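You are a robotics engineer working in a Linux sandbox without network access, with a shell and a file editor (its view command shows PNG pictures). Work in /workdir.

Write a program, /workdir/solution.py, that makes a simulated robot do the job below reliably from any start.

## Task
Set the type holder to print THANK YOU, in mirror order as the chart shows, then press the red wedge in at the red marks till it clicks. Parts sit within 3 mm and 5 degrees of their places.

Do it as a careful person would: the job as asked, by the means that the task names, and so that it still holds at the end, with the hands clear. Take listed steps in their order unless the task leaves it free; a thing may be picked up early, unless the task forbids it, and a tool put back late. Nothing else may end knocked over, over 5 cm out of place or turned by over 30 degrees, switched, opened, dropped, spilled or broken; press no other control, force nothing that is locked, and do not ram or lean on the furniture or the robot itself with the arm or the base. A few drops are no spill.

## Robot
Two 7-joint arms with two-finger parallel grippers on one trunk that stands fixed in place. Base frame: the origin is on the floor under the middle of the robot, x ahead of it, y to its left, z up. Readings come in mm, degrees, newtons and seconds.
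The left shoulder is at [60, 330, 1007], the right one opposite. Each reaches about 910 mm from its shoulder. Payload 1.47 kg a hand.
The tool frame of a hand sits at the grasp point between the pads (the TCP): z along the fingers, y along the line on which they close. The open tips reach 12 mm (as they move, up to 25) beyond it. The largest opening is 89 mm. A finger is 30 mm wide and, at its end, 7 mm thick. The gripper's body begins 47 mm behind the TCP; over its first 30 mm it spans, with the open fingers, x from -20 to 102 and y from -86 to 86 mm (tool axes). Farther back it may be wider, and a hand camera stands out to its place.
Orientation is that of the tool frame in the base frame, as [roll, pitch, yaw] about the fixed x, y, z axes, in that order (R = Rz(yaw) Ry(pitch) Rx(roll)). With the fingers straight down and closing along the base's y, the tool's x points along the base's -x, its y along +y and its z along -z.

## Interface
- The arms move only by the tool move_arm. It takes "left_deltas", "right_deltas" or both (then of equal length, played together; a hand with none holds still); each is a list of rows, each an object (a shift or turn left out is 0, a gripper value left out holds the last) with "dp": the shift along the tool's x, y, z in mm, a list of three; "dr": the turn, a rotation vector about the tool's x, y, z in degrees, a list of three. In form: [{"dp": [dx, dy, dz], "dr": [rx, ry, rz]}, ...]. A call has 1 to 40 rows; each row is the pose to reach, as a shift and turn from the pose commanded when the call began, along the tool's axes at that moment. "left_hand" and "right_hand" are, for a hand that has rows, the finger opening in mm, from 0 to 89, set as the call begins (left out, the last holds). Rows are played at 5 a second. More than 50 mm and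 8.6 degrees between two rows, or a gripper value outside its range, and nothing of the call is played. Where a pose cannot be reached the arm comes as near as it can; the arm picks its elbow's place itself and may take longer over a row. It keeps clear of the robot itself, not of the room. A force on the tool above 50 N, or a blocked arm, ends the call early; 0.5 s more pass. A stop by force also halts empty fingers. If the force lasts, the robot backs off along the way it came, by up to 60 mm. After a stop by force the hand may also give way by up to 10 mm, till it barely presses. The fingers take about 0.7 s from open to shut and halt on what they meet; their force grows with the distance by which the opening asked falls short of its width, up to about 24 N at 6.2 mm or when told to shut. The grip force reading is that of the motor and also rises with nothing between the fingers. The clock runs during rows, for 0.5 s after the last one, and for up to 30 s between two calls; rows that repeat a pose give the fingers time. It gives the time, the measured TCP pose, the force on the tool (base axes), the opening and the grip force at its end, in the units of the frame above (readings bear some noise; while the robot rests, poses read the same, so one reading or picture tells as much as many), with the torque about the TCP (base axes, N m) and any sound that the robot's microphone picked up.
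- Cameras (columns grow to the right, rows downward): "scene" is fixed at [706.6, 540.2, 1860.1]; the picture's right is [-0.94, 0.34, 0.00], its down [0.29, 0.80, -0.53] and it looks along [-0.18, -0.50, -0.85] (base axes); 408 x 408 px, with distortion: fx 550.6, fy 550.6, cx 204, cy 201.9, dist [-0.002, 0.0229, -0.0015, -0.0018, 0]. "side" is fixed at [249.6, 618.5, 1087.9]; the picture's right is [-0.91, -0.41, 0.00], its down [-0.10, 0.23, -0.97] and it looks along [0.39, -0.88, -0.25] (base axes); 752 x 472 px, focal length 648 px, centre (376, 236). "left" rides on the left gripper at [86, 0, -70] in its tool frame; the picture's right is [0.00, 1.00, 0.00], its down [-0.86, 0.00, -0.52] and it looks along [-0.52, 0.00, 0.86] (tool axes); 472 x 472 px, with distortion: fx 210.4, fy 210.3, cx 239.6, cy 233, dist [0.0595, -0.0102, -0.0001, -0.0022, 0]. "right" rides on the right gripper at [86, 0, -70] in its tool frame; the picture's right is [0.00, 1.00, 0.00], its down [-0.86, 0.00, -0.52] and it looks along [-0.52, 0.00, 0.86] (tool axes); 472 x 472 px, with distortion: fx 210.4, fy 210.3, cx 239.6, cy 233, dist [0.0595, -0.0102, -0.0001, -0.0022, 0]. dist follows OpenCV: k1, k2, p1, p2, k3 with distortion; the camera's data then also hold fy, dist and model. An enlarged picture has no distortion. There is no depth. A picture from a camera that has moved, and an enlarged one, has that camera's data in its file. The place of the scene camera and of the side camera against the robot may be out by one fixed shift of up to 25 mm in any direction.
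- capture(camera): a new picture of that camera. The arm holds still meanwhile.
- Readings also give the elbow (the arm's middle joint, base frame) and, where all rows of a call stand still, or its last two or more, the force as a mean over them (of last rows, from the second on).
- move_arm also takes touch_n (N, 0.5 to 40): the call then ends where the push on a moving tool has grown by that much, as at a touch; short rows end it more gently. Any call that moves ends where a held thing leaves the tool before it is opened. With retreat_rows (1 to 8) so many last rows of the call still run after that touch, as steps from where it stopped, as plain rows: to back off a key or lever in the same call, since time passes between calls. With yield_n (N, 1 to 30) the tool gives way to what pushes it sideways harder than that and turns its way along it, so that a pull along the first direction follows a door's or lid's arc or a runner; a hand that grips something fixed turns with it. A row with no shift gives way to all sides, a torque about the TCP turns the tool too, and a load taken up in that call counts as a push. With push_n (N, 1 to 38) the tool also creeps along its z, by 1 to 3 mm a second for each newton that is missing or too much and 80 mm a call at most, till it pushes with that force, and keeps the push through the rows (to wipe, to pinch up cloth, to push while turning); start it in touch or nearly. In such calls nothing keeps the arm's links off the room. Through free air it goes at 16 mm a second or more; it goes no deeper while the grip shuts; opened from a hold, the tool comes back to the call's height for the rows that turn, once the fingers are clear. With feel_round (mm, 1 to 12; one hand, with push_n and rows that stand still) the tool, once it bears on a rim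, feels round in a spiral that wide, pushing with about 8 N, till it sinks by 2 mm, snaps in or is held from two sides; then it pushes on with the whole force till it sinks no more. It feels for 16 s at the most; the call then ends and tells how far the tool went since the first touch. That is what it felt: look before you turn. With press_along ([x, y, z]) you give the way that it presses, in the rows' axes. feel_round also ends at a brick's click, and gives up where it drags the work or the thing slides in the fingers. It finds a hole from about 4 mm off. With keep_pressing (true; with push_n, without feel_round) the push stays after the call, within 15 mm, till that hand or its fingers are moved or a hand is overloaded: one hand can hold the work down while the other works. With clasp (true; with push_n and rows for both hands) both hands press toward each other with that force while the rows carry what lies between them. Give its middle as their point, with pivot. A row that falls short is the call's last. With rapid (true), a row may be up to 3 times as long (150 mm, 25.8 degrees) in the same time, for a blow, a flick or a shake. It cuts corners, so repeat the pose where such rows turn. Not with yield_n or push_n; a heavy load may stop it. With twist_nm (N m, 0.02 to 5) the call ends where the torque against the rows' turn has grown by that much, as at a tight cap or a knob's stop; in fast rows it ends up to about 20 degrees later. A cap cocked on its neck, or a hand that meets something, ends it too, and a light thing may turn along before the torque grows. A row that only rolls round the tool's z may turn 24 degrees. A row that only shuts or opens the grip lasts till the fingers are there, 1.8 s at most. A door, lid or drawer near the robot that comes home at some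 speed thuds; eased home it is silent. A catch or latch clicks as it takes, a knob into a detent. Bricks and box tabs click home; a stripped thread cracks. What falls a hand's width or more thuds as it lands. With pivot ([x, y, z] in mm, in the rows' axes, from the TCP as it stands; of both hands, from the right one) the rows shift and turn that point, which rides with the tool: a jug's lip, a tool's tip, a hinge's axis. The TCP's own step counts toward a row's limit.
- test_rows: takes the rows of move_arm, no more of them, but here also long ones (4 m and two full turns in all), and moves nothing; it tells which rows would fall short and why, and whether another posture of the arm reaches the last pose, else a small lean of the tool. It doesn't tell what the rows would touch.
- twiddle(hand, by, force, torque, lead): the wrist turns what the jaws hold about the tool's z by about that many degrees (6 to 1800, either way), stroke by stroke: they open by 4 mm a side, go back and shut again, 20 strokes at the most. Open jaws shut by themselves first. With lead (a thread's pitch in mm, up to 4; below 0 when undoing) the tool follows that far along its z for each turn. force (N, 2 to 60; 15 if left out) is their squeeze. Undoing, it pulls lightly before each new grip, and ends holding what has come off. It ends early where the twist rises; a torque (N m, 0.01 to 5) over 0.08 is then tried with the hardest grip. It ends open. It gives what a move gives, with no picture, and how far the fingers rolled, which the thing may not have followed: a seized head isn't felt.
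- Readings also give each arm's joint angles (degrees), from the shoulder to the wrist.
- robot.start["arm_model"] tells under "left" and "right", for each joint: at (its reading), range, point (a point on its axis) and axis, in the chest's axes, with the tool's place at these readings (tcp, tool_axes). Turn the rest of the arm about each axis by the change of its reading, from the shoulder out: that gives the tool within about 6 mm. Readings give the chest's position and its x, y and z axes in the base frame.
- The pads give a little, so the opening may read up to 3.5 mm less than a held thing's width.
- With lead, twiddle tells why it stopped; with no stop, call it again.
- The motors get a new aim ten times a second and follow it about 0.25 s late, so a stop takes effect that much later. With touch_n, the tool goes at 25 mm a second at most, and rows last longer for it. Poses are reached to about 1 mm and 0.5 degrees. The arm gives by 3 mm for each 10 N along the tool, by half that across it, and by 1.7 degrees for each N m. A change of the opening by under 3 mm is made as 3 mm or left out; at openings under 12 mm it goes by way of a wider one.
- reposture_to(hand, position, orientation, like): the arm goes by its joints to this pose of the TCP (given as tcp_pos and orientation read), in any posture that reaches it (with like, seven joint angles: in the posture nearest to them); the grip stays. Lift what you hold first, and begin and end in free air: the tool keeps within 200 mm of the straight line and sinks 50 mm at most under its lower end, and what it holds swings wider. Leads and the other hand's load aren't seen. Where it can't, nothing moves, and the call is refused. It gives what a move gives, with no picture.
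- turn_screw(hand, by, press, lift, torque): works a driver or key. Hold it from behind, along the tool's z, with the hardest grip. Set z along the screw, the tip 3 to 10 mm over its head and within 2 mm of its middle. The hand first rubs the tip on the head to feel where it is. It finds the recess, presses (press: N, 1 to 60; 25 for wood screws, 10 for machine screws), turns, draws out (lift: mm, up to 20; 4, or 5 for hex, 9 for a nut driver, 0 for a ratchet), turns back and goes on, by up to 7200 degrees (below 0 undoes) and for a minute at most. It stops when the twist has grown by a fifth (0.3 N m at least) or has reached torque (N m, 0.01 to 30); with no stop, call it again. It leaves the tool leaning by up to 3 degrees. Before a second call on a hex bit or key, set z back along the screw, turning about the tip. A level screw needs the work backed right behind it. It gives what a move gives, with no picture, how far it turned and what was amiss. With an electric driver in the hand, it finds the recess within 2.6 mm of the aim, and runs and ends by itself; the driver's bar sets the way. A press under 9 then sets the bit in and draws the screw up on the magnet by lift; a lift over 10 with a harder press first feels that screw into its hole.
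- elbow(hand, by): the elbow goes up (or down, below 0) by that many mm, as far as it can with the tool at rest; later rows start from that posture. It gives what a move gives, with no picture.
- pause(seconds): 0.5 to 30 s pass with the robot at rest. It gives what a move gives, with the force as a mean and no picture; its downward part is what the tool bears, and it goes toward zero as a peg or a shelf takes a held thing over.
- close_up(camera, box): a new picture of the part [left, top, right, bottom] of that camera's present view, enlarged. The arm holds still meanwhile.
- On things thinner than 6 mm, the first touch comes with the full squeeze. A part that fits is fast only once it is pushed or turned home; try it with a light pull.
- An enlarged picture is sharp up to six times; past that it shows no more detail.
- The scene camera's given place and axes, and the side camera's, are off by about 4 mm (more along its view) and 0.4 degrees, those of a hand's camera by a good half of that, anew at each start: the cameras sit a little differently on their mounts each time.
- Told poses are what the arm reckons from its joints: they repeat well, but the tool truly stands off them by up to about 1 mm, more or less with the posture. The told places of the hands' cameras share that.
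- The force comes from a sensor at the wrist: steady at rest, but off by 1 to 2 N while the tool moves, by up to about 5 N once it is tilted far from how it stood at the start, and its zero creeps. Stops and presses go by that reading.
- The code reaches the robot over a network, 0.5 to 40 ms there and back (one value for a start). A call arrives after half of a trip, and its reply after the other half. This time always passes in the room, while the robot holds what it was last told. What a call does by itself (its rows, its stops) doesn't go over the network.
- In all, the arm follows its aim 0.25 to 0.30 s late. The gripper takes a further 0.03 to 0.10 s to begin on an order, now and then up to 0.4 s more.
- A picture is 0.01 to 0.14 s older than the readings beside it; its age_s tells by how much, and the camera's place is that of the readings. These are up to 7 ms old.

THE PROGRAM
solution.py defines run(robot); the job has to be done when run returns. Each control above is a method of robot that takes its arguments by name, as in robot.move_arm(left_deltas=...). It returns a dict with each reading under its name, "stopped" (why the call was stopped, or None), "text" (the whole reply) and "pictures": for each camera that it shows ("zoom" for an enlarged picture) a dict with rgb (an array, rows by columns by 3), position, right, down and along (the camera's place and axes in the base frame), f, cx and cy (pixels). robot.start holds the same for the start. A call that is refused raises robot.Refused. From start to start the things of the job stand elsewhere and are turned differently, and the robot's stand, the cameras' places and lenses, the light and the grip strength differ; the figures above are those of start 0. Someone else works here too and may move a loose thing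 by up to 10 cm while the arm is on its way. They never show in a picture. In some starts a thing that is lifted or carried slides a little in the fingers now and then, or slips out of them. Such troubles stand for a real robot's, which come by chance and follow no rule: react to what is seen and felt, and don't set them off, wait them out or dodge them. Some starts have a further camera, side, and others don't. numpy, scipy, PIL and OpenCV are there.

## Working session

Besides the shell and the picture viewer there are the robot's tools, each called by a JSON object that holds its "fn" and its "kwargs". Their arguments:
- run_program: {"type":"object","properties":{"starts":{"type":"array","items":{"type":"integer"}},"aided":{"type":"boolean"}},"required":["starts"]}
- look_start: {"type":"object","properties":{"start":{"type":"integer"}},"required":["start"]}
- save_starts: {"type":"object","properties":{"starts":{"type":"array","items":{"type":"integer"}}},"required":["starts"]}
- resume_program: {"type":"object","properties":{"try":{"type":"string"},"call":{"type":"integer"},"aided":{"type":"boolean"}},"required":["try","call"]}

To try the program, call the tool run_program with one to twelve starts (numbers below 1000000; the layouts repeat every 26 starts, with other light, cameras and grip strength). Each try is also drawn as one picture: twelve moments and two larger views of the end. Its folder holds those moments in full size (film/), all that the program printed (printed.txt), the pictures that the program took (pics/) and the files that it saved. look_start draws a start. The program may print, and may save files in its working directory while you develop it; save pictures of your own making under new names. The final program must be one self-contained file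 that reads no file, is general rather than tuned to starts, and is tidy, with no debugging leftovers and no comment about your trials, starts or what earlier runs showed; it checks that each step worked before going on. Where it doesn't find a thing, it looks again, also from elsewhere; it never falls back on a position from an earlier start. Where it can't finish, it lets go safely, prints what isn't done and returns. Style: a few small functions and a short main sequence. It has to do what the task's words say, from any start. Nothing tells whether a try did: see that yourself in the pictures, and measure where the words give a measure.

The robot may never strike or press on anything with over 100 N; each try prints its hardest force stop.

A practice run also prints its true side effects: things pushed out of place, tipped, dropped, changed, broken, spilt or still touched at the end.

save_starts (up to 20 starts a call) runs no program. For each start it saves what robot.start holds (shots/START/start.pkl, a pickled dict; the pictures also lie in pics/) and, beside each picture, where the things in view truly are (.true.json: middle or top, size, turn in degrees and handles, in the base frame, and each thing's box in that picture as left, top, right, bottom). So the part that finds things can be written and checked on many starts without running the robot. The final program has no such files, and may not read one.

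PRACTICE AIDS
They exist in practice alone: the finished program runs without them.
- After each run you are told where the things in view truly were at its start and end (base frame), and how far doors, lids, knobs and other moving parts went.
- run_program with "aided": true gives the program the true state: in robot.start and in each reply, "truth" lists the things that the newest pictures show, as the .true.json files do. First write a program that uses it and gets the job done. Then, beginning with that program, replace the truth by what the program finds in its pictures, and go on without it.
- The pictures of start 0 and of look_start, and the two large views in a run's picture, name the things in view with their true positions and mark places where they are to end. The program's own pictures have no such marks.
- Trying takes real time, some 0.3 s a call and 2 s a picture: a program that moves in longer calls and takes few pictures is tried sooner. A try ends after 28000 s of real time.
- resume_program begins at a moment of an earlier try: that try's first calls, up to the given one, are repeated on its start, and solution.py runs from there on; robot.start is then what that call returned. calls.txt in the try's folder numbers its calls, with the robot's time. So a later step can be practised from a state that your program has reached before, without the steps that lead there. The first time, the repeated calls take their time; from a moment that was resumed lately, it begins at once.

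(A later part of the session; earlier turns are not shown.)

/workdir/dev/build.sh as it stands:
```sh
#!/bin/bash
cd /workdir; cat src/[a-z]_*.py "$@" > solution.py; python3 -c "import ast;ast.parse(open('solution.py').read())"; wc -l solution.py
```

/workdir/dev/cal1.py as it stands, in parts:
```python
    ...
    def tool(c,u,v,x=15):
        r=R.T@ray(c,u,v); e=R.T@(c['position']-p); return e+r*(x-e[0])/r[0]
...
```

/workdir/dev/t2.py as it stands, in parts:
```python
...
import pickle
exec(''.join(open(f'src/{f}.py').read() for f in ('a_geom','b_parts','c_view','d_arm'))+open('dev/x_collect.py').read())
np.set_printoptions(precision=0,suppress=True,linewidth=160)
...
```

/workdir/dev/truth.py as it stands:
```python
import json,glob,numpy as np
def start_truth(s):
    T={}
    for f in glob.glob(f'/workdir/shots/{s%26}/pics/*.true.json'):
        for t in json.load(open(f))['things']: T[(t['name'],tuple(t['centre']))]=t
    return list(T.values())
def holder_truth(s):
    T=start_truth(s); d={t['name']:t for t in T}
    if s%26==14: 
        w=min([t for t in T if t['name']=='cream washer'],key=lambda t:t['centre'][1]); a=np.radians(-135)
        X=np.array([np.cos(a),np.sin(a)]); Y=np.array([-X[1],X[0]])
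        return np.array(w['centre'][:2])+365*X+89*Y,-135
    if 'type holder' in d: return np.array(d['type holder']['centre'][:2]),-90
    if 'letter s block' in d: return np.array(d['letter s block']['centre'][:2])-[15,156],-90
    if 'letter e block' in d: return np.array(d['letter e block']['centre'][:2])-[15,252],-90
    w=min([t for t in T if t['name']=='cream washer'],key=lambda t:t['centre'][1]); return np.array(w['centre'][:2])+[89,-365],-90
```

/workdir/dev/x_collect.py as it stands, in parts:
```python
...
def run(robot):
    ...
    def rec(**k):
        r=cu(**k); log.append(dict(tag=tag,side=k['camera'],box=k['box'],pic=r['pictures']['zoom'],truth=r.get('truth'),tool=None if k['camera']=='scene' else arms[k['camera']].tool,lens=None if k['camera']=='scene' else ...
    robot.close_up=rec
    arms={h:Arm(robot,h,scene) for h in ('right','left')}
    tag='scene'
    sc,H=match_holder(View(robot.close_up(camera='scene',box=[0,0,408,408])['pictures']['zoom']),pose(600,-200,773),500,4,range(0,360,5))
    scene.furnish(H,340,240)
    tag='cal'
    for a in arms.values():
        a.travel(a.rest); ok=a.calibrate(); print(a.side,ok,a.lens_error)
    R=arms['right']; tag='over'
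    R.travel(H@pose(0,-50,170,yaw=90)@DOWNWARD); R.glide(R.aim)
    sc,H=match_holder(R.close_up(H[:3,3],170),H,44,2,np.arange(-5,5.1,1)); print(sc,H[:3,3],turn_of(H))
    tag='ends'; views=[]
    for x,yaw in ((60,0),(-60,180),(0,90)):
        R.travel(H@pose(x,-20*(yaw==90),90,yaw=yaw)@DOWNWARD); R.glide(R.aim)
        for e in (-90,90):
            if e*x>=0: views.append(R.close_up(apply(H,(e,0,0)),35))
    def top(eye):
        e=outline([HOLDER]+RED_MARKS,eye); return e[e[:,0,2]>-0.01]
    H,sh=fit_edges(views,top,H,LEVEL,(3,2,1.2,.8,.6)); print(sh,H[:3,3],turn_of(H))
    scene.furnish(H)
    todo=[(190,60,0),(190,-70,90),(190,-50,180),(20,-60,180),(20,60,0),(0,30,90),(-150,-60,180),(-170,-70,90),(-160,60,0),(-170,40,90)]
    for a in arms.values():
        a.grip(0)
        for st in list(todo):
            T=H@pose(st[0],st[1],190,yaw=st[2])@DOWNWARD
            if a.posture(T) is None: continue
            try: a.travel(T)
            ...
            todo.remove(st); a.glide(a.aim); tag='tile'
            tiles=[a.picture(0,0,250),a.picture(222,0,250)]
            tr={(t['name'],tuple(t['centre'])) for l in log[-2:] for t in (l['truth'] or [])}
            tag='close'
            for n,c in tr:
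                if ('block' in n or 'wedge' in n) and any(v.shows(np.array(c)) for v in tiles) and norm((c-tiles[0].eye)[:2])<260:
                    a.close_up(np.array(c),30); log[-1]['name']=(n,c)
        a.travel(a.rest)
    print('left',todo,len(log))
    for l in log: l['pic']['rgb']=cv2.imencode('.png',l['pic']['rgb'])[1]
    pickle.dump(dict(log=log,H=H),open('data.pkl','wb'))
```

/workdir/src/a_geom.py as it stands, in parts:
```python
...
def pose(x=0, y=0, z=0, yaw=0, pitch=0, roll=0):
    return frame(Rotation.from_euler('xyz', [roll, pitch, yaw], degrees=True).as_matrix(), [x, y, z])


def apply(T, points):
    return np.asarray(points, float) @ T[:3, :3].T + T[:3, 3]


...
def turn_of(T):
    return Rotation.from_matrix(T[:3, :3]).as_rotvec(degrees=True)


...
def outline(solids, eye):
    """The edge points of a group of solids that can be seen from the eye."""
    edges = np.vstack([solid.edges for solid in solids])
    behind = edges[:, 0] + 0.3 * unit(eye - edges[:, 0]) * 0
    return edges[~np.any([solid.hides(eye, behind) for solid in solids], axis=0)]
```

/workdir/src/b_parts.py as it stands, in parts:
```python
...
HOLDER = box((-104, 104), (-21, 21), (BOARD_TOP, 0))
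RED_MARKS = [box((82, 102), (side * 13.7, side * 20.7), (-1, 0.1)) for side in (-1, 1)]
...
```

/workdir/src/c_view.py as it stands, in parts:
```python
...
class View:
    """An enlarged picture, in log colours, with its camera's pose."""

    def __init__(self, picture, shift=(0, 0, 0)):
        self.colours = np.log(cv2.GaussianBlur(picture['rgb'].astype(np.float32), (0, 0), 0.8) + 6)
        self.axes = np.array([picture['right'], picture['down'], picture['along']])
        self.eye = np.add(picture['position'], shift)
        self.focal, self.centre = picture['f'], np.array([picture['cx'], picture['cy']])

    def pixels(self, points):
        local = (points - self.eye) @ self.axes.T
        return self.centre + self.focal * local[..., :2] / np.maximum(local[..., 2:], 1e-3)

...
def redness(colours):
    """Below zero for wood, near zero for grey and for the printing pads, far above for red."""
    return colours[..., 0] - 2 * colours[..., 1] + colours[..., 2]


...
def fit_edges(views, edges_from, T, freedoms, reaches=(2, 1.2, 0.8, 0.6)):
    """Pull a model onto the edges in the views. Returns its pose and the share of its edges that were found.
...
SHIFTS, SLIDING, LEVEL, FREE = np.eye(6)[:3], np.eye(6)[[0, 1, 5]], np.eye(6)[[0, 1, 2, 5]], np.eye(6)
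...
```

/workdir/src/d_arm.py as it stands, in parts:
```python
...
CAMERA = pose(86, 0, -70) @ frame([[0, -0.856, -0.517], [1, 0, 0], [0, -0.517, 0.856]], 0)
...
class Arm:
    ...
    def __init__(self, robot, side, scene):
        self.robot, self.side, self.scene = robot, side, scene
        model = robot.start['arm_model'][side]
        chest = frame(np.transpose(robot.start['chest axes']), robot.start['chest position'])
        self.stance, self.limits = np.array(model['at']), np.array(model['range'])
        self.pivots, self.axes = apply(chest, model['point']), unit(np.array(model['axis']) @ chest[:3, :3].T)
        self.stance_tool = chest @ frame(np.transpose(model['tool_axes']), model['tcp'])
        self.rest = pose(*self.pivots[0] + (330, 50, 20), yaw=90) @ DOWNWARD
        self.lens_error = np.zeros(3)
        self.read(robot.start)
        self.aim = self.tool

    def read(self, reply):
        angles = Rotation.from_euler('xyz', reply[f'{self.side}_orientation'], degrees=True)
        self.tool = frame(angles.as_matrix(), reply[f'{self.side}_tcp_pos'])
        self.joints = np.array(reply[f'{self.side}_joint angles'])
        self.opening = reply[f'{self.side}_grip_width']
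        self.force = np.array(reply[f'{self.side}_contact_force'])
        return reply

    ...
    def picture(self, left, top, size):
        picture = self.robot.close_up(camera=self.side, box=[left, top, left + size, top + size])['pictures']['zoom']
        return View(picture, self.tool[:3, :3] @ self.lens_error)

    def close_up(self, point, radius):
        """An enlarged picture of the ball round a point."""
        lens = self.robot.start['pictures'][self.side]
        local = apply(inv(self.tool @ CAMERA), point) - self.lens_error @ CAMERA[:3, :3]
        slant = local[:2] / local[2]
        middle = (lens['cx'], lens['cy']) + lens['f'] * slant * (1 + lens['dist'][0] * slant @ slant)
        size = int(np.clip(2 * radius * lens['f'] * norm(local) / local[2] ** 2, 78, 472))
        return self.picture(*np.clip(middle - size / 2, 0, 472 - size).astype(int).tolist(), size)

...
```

```bash
cd /workdir && cat > dev/lib.py <<'E'
import sys,time,glob,pickle,json; sys.path.insert(0,'/workdir/dev')
from truth import *
exec(''.join(open(f).read() for f in sorted(glob.glob('/workdir/src/[a-z]_*.py'))))
np.set_printoptions(precision=2,suppress=True,linewidth=170)
def load(run):
    D=pickle.load(open(glob.glob(f'/workdir/runs/{run}')[-1]+'/data.pkl','rb'))
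    for l in D['log']: l['pic']['rgb']=cv2.imdecode(l['pic']['rgb'],1)
    return D
def view_of(l):
    v=View(l['pic'],(0,0,0) if l['tool'] is None else l['tool'][:3,:3]@l['lens']); v.rgb=l['pic']['rgb']; return v
def draw(v,pts,col=(0,255,0),im=None,r=1):
    im=v.rgb.copy() if im is None else im
    for u in v.pixels(pts):
        if abs(u).max()<5000: cv2.circle(im,tuple(np.round(u*16).astype(int).tolist()),int(r*16),col,-1,cv2.LINE_AA,4)
    return im
def label(im,t,y=14,s=0.45):
    cv2.putText(im,str(t),(2,y),0,s,(0,0,0),3); cv2.putText(im,str(t),(2,y),0,s,(255,255,255),1); return im
def sheet(ims,cols,size=None,out='/workdir/v/a.png',texts=None):
    if size: ims=[cv2.resize(i,(size,size*i.shape[0]//i.shape[1]),interpolation=cv2.INTER_AREA) for i in ims]
    if texts: ims=[label(i.copy(),t,12,0.38) for i,t in zip(ims,texts)]
    ims=list(ims)
    while len(ims)%cols: ims.append(ims[0]*0)
    cv2.imwrite(out,np.vstack([np.hstack(ims[i:i+cols]) for i in range(0,len(ims),cols)])[...,::-1])
E
cat > dev/t3.py <<'E'
exec(open('/workdir/dev/lib.py').read())
D=load('010_start0'); H=D['H']; ims=[]
def top(eye):
    e=outline([HOLDER]+RED_MARKS,eye); return e[e[:,0,2]>-0.01]
for l in D['log']:
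    if l['tag']=='ends':
        v=view_of(l); ims.append(draw(v,apply(H,top(apply(inv(H),v.eye))[:,0])))
for l in D['log']:
    if l['tag']=='cal':
        v=view_of(l); ims.append(v.rgb)
sheet(ims,3)
E
python3 dev/t3.py
```

```text
(no output)
```

View /workdir/v/a.png

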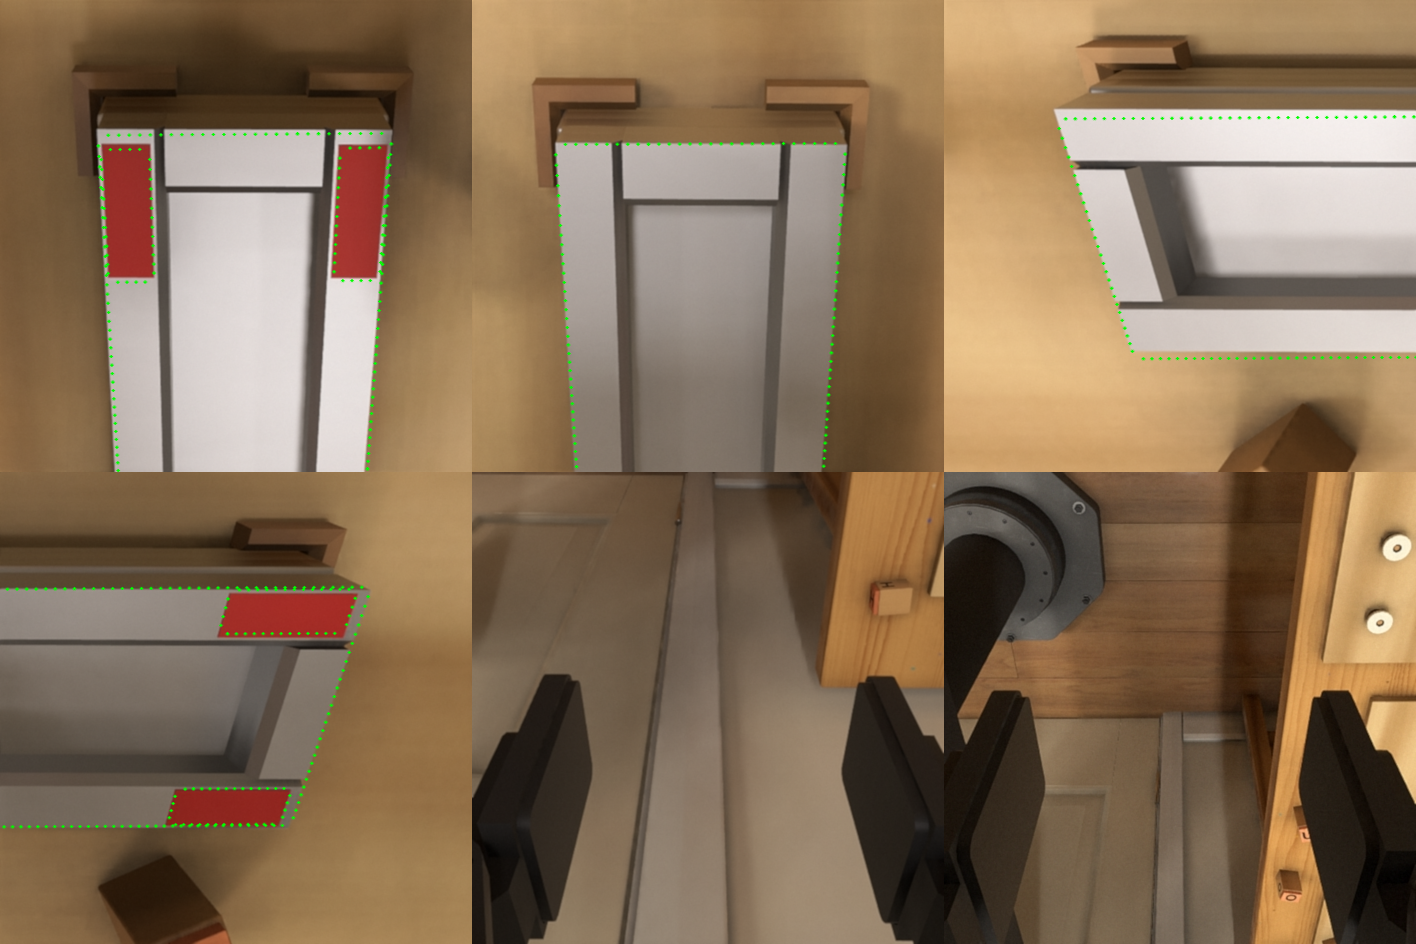

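```bash
cd /workdir && cat > dev/t4.py <<'E'
exec(open('/workdir/dev/lib.py').read())
D=load(sys.argv[1]); H=D['H']
T=[l for l in D['log'] if l['tag']=='tile']
sheet([l['pic']['rgb'] for l in T],6,260,'v/a.png')
C=sorted([l for l in D['log'] if l['tag']=='close'],key=lambda l:l['name'])
sheet([l['pic']['rgb'] for l in C],11,150,'v/b.png',[l['name'][0].replace('letter ','') for l in C])
E
python3 dev/t4.py 010_start0
```

```text
(no output)
```

View /workdir/v/a.png

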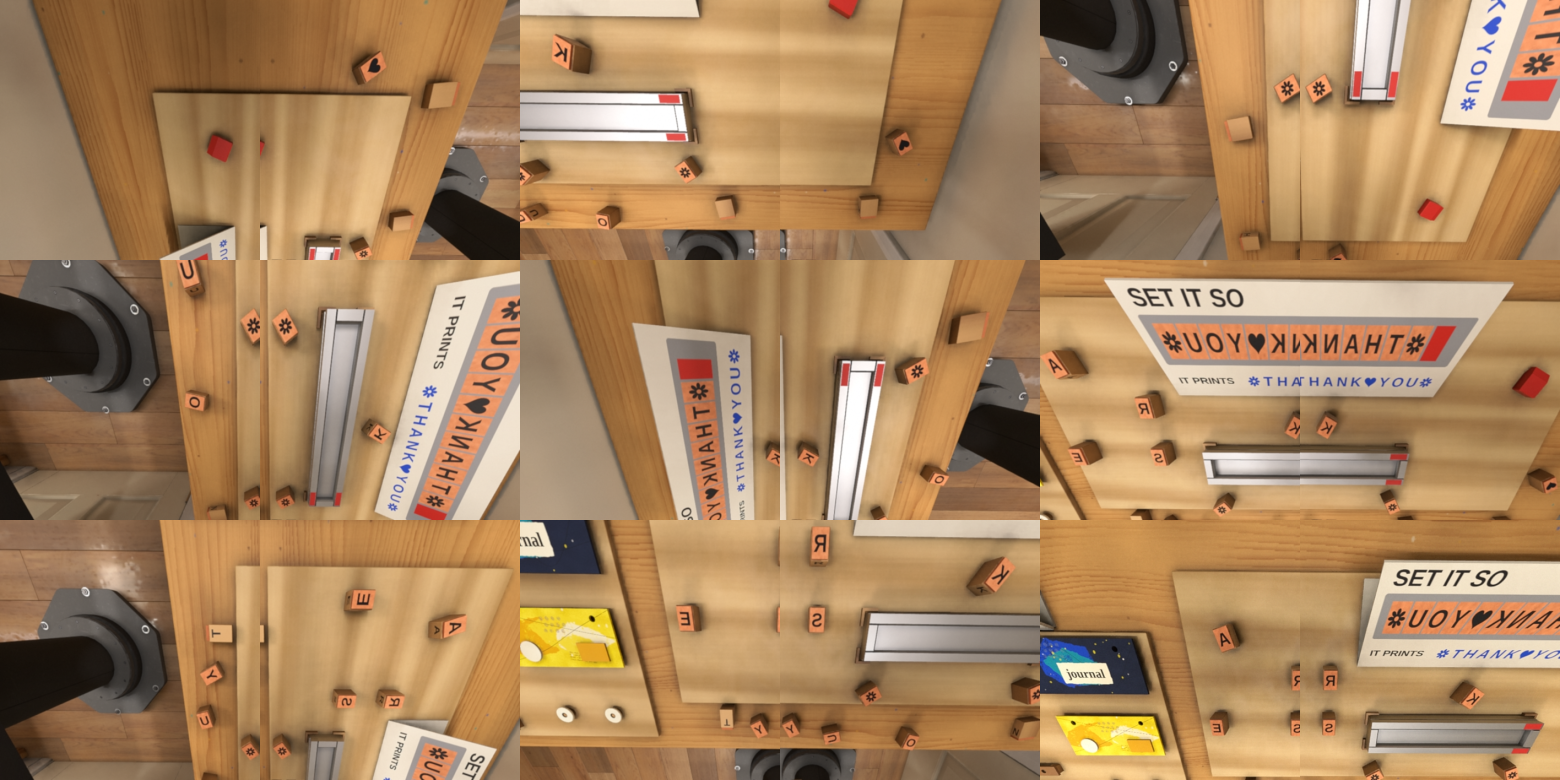

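View /workdir/v/b.png

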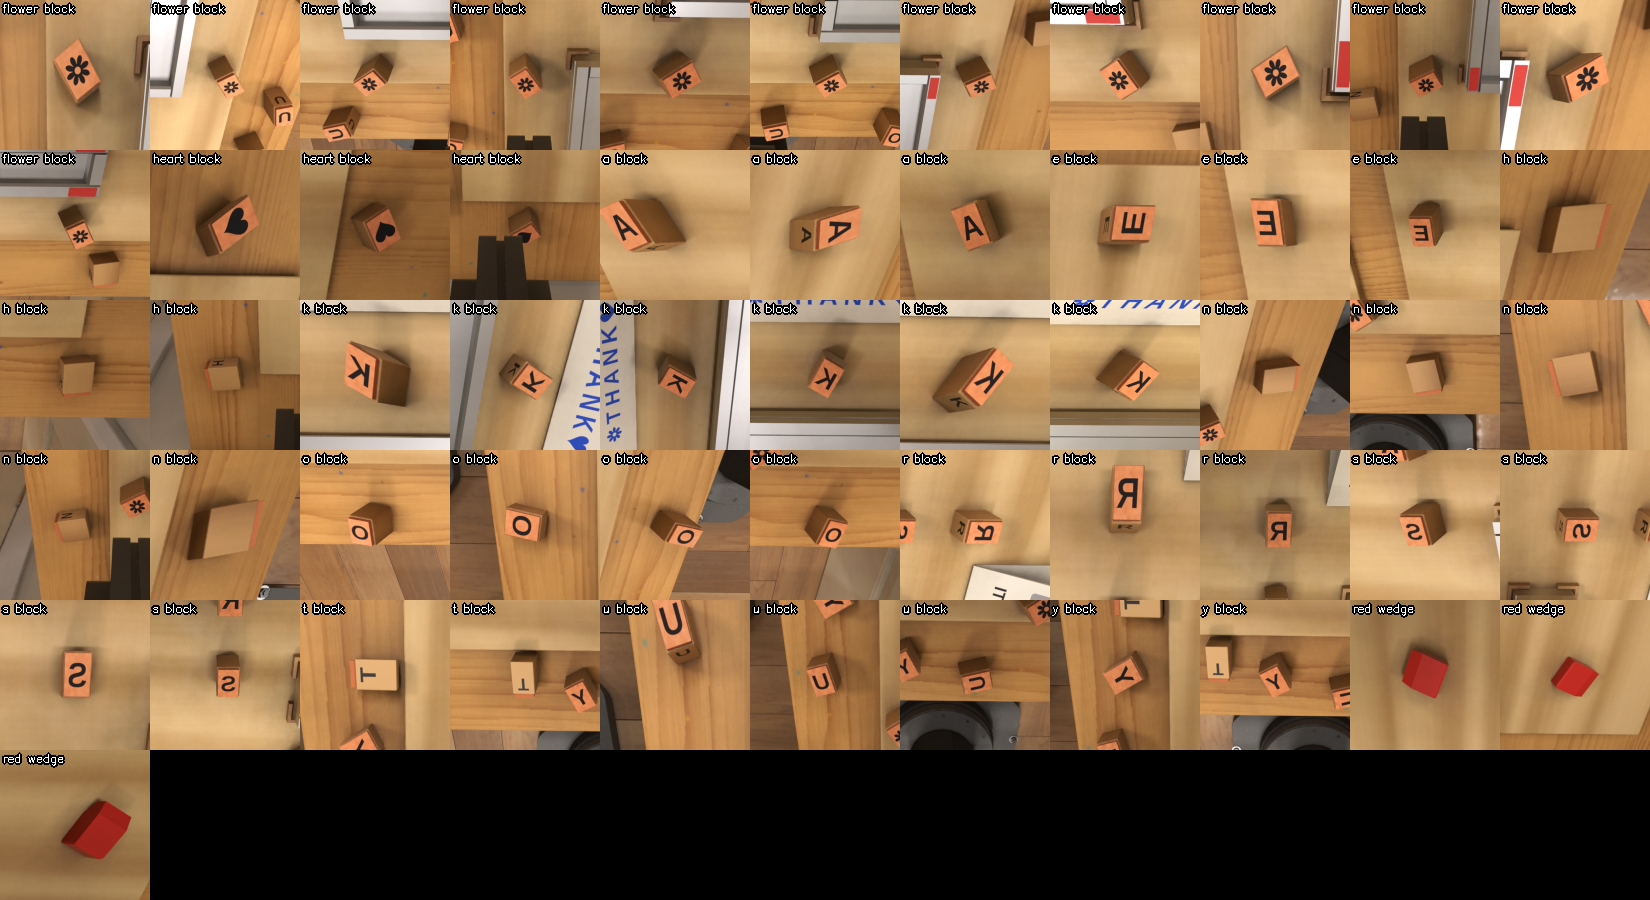

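```bash
cd /workdir && cat >> dev/lib.py <<'E'
def true_holder(s):
    H,A=holder_truth(s) if s%26!=17 else (np.array([681,-105]),-90)
    if s%26==14: H=np.array([443,-520])
    return pose(*H,773,yaw=A)
E
cat > dev/t5.py <<'E'
exec(open('/workdir/dev/lib.py').read())
im=np.full((900,1500,3),255,np.uint8); k=2
f=lambda x,y:(int((x+350)*k),int((280-y)*k))
for a,b in (((-280,-75),(280,165)),((-104,-21),(104,21)),((-125,80),(125,160)),((-350,-146),(366,259))): cv2.rectangle(im,f(*a),f(*b),(0,0,0),1)
for s in range(26):
    H=true_holder(s)
    for t in start_truth(s):
        if 'block' in t['name'] or 'wedge' in t['name']:
            p=apply(inv(H),t['centre']); c=(255,0,0) if 'wedge' in t['name'] else (0,0,255) if t['tilt'] else (0,150,0)
            cv2.circle(im,f(*p[:2]),5,c,-1); cv2.putText(im,str(s),f(p[0]+3,p[1]),0,0.35,c,1)
cv2.imwrite('v/a.png',im[...,::-1])
D=load('010_start0'); T=[l for l in D['log'] if l['tag']=='tile']; ims=[]
for i in (0,1,2,3,9,14):
    v=view_of(T[i]); r=redness(cv2.GaussianBlur(v.colours,(0,0),0.7)); ims.append(cv2.applyColorMap(np.clip((r+0.5)/0.8*255,0,255).astype(np.uint8),cv2.COLORMAP_JET)[...,::-1])
sheet(ims,3,None,'v/b.png')
E
python3 dev/t5.py
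```

```text
(no output)
```

View /workdir/v/a.png

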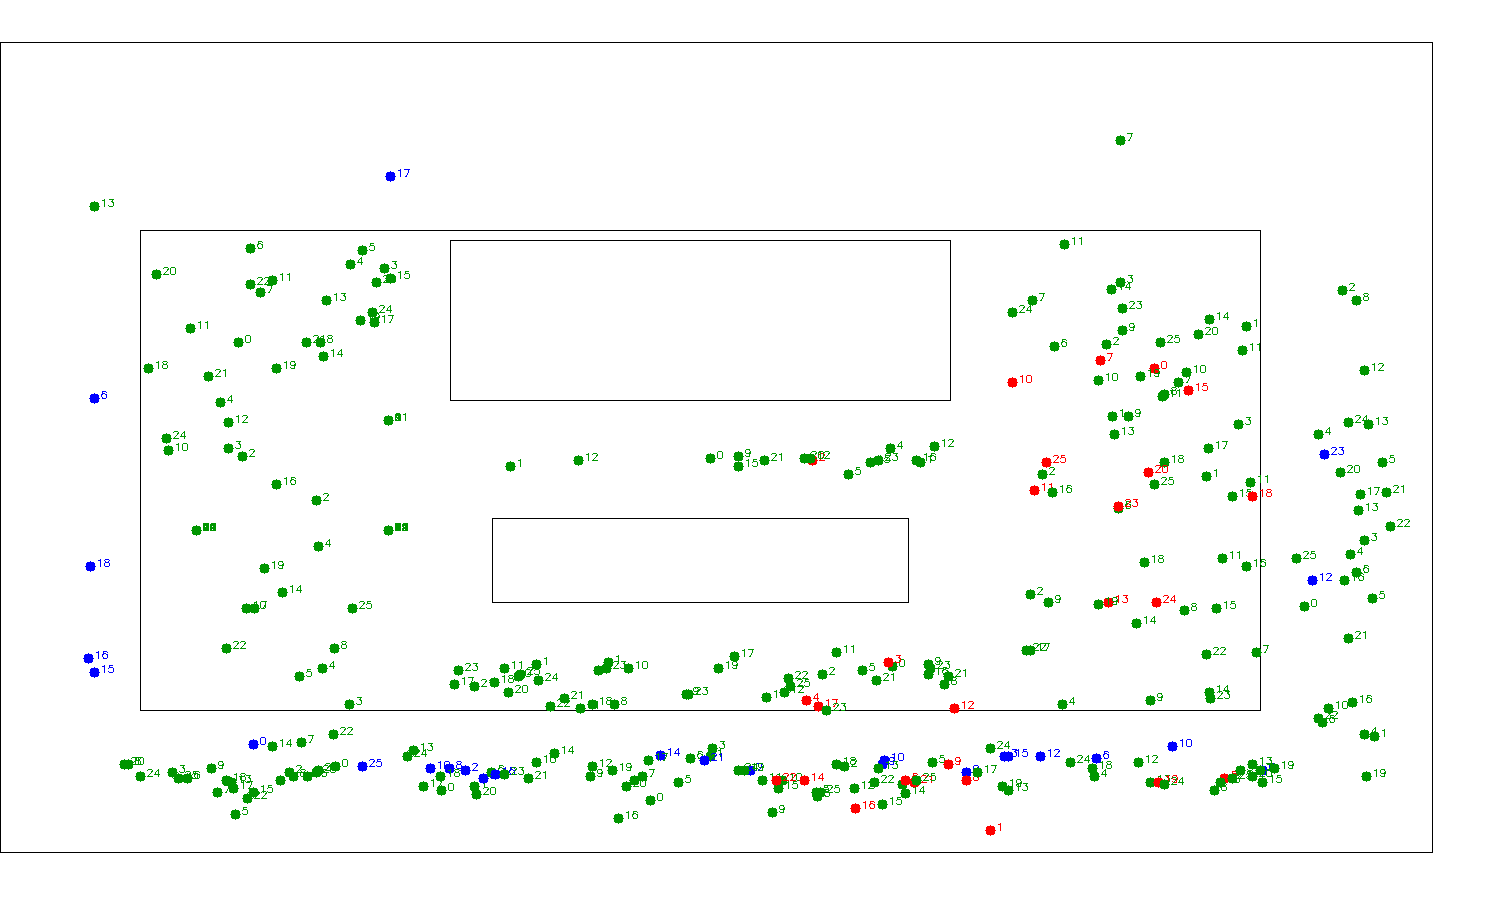

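View /workdir/v/b.png

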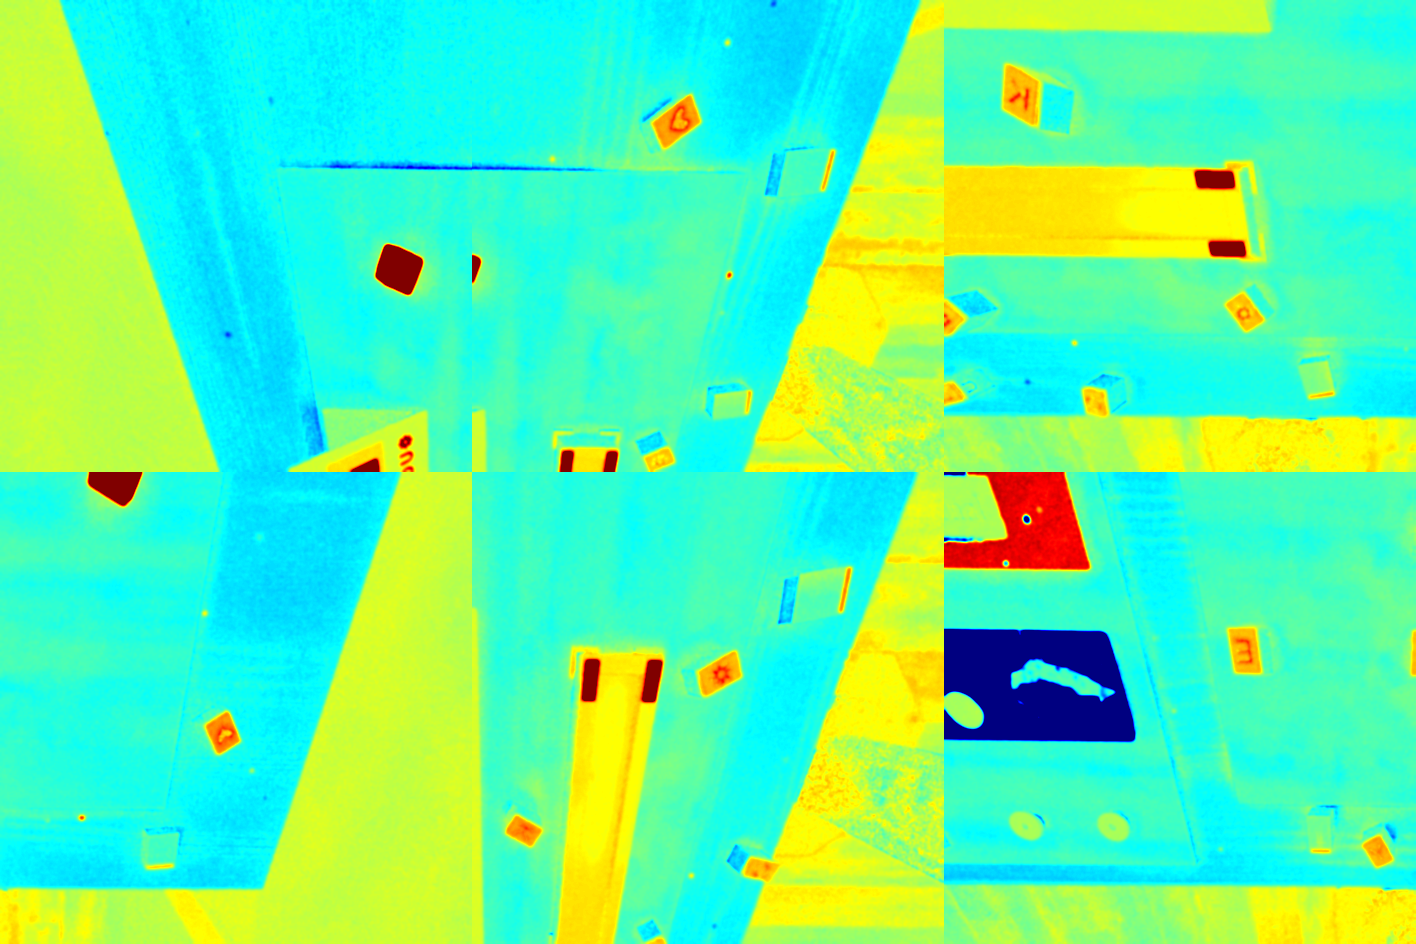

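```bash
cd /workdir && python3 - <<'E'
s=open('src/c_view.py').read()
s=s.replace('''    def __init__(self, picture, shift=(0, 0, 0)):''','''    def __init__(self, picture, correction=np.eye(4)):''')
s=s.replace('''        self.axes = np.array([picture['right'], picture['down'], picture['along']])
        self.eye = np.add(picture['position'], shift)
''','''        self.axes = np.array([picture['right'], picture['down'], picture['along']]) @ correction[:3, :3].T
        self.eye = apply(correction, picture['position'])
''')
open('src/c_view.py','w').write(s)
s=open('src/d_arm.py').read()
s=s.replace("self.lens_error = np.zeros(3)\n        self.read","self.mount_error = np.eye(4)\n        self.read")
s=s.replace("return View(picture, self.tool[:3, :3] @ self.lens_error)","return View(picture, self.tool @ self.mount_error @ inv(self.tool))")
s=s.replace("local = apply(inv(self.tool @ CAMERA), point) - self.lens_error @ CAMERA[:3, :3]","local = apply(inv(self.tool @ self.mount_error @ CAMERA), point)")
i=s.index("        self.lens_error = np.zeros(3)\n        view")
s=s[:i]+'''        self.mount_error = np.eye(4)
        view = self.close_up(apply(self.tool, (15, 0, 12)), 40)
        freedoms = np.vstack([SHIFTS, np.append((0, 0, 0), view.axes[2])])
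        seen, share = fit_edges([view], lambda eye: np.array(marks), self.tool, freedoms, (5, 4, 3, 1.5, 0.8, 0.6))
        self.mount_error = inv(seen) @ self.tool
        return share > 0.7 and norm(self.mount_error[:3, 3]) < 9
'''
open('src/d_arm.py','w').write(s)
s=open('dev/x_collect.py').read()
s=s.replace("lens_error)); return","mount_error)); return").replace("print(a.side,ok,a.lens_error)","print(a.side,ok,a.mount_error[:3,3],turn_of(a.mount_error))")
i=s.index("    todo=["); j=s.index("\n",i)
s=s[:i]+"    todo=[(200,70,0),(190,0,90),(260,-110,180),(150,-150,180),(0,-150,180),(20,70,0),(-170,-150,180),(-190,-60,90),(-220,40,0),(-170,70,90)]"+s[j:]
s=s.replace("print(sc,H[:3,3],turn_of(H))","pass").replace("print(sh,H[:3,3],turn_of(H))","pass").replace("print('left',todo,len(log))","print(todo)")
open('dev/x_collect.py','w').write(s)
s=open('dev/lib.py').read()
s=s.replace("(0,0,0) if l['tool'] is None else l['tool'][:3,:3]@l['lens']","np.eye(4) if l['tool'] is None else l['tool']@l['lens']@inv(l['tool'])")
open('dev/lib.py','w').write(s)
E
dev/build.sh dev/x_collect.py; python3 - <<'E'
import sys; sys.path.insert(0,'/workdir/dev')
from truth import *
print({t['tilt'] for s in range(26) for t in start_truth(s)})
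E
```

```text
463 solution.py
{0, 90, 72, 63}
```

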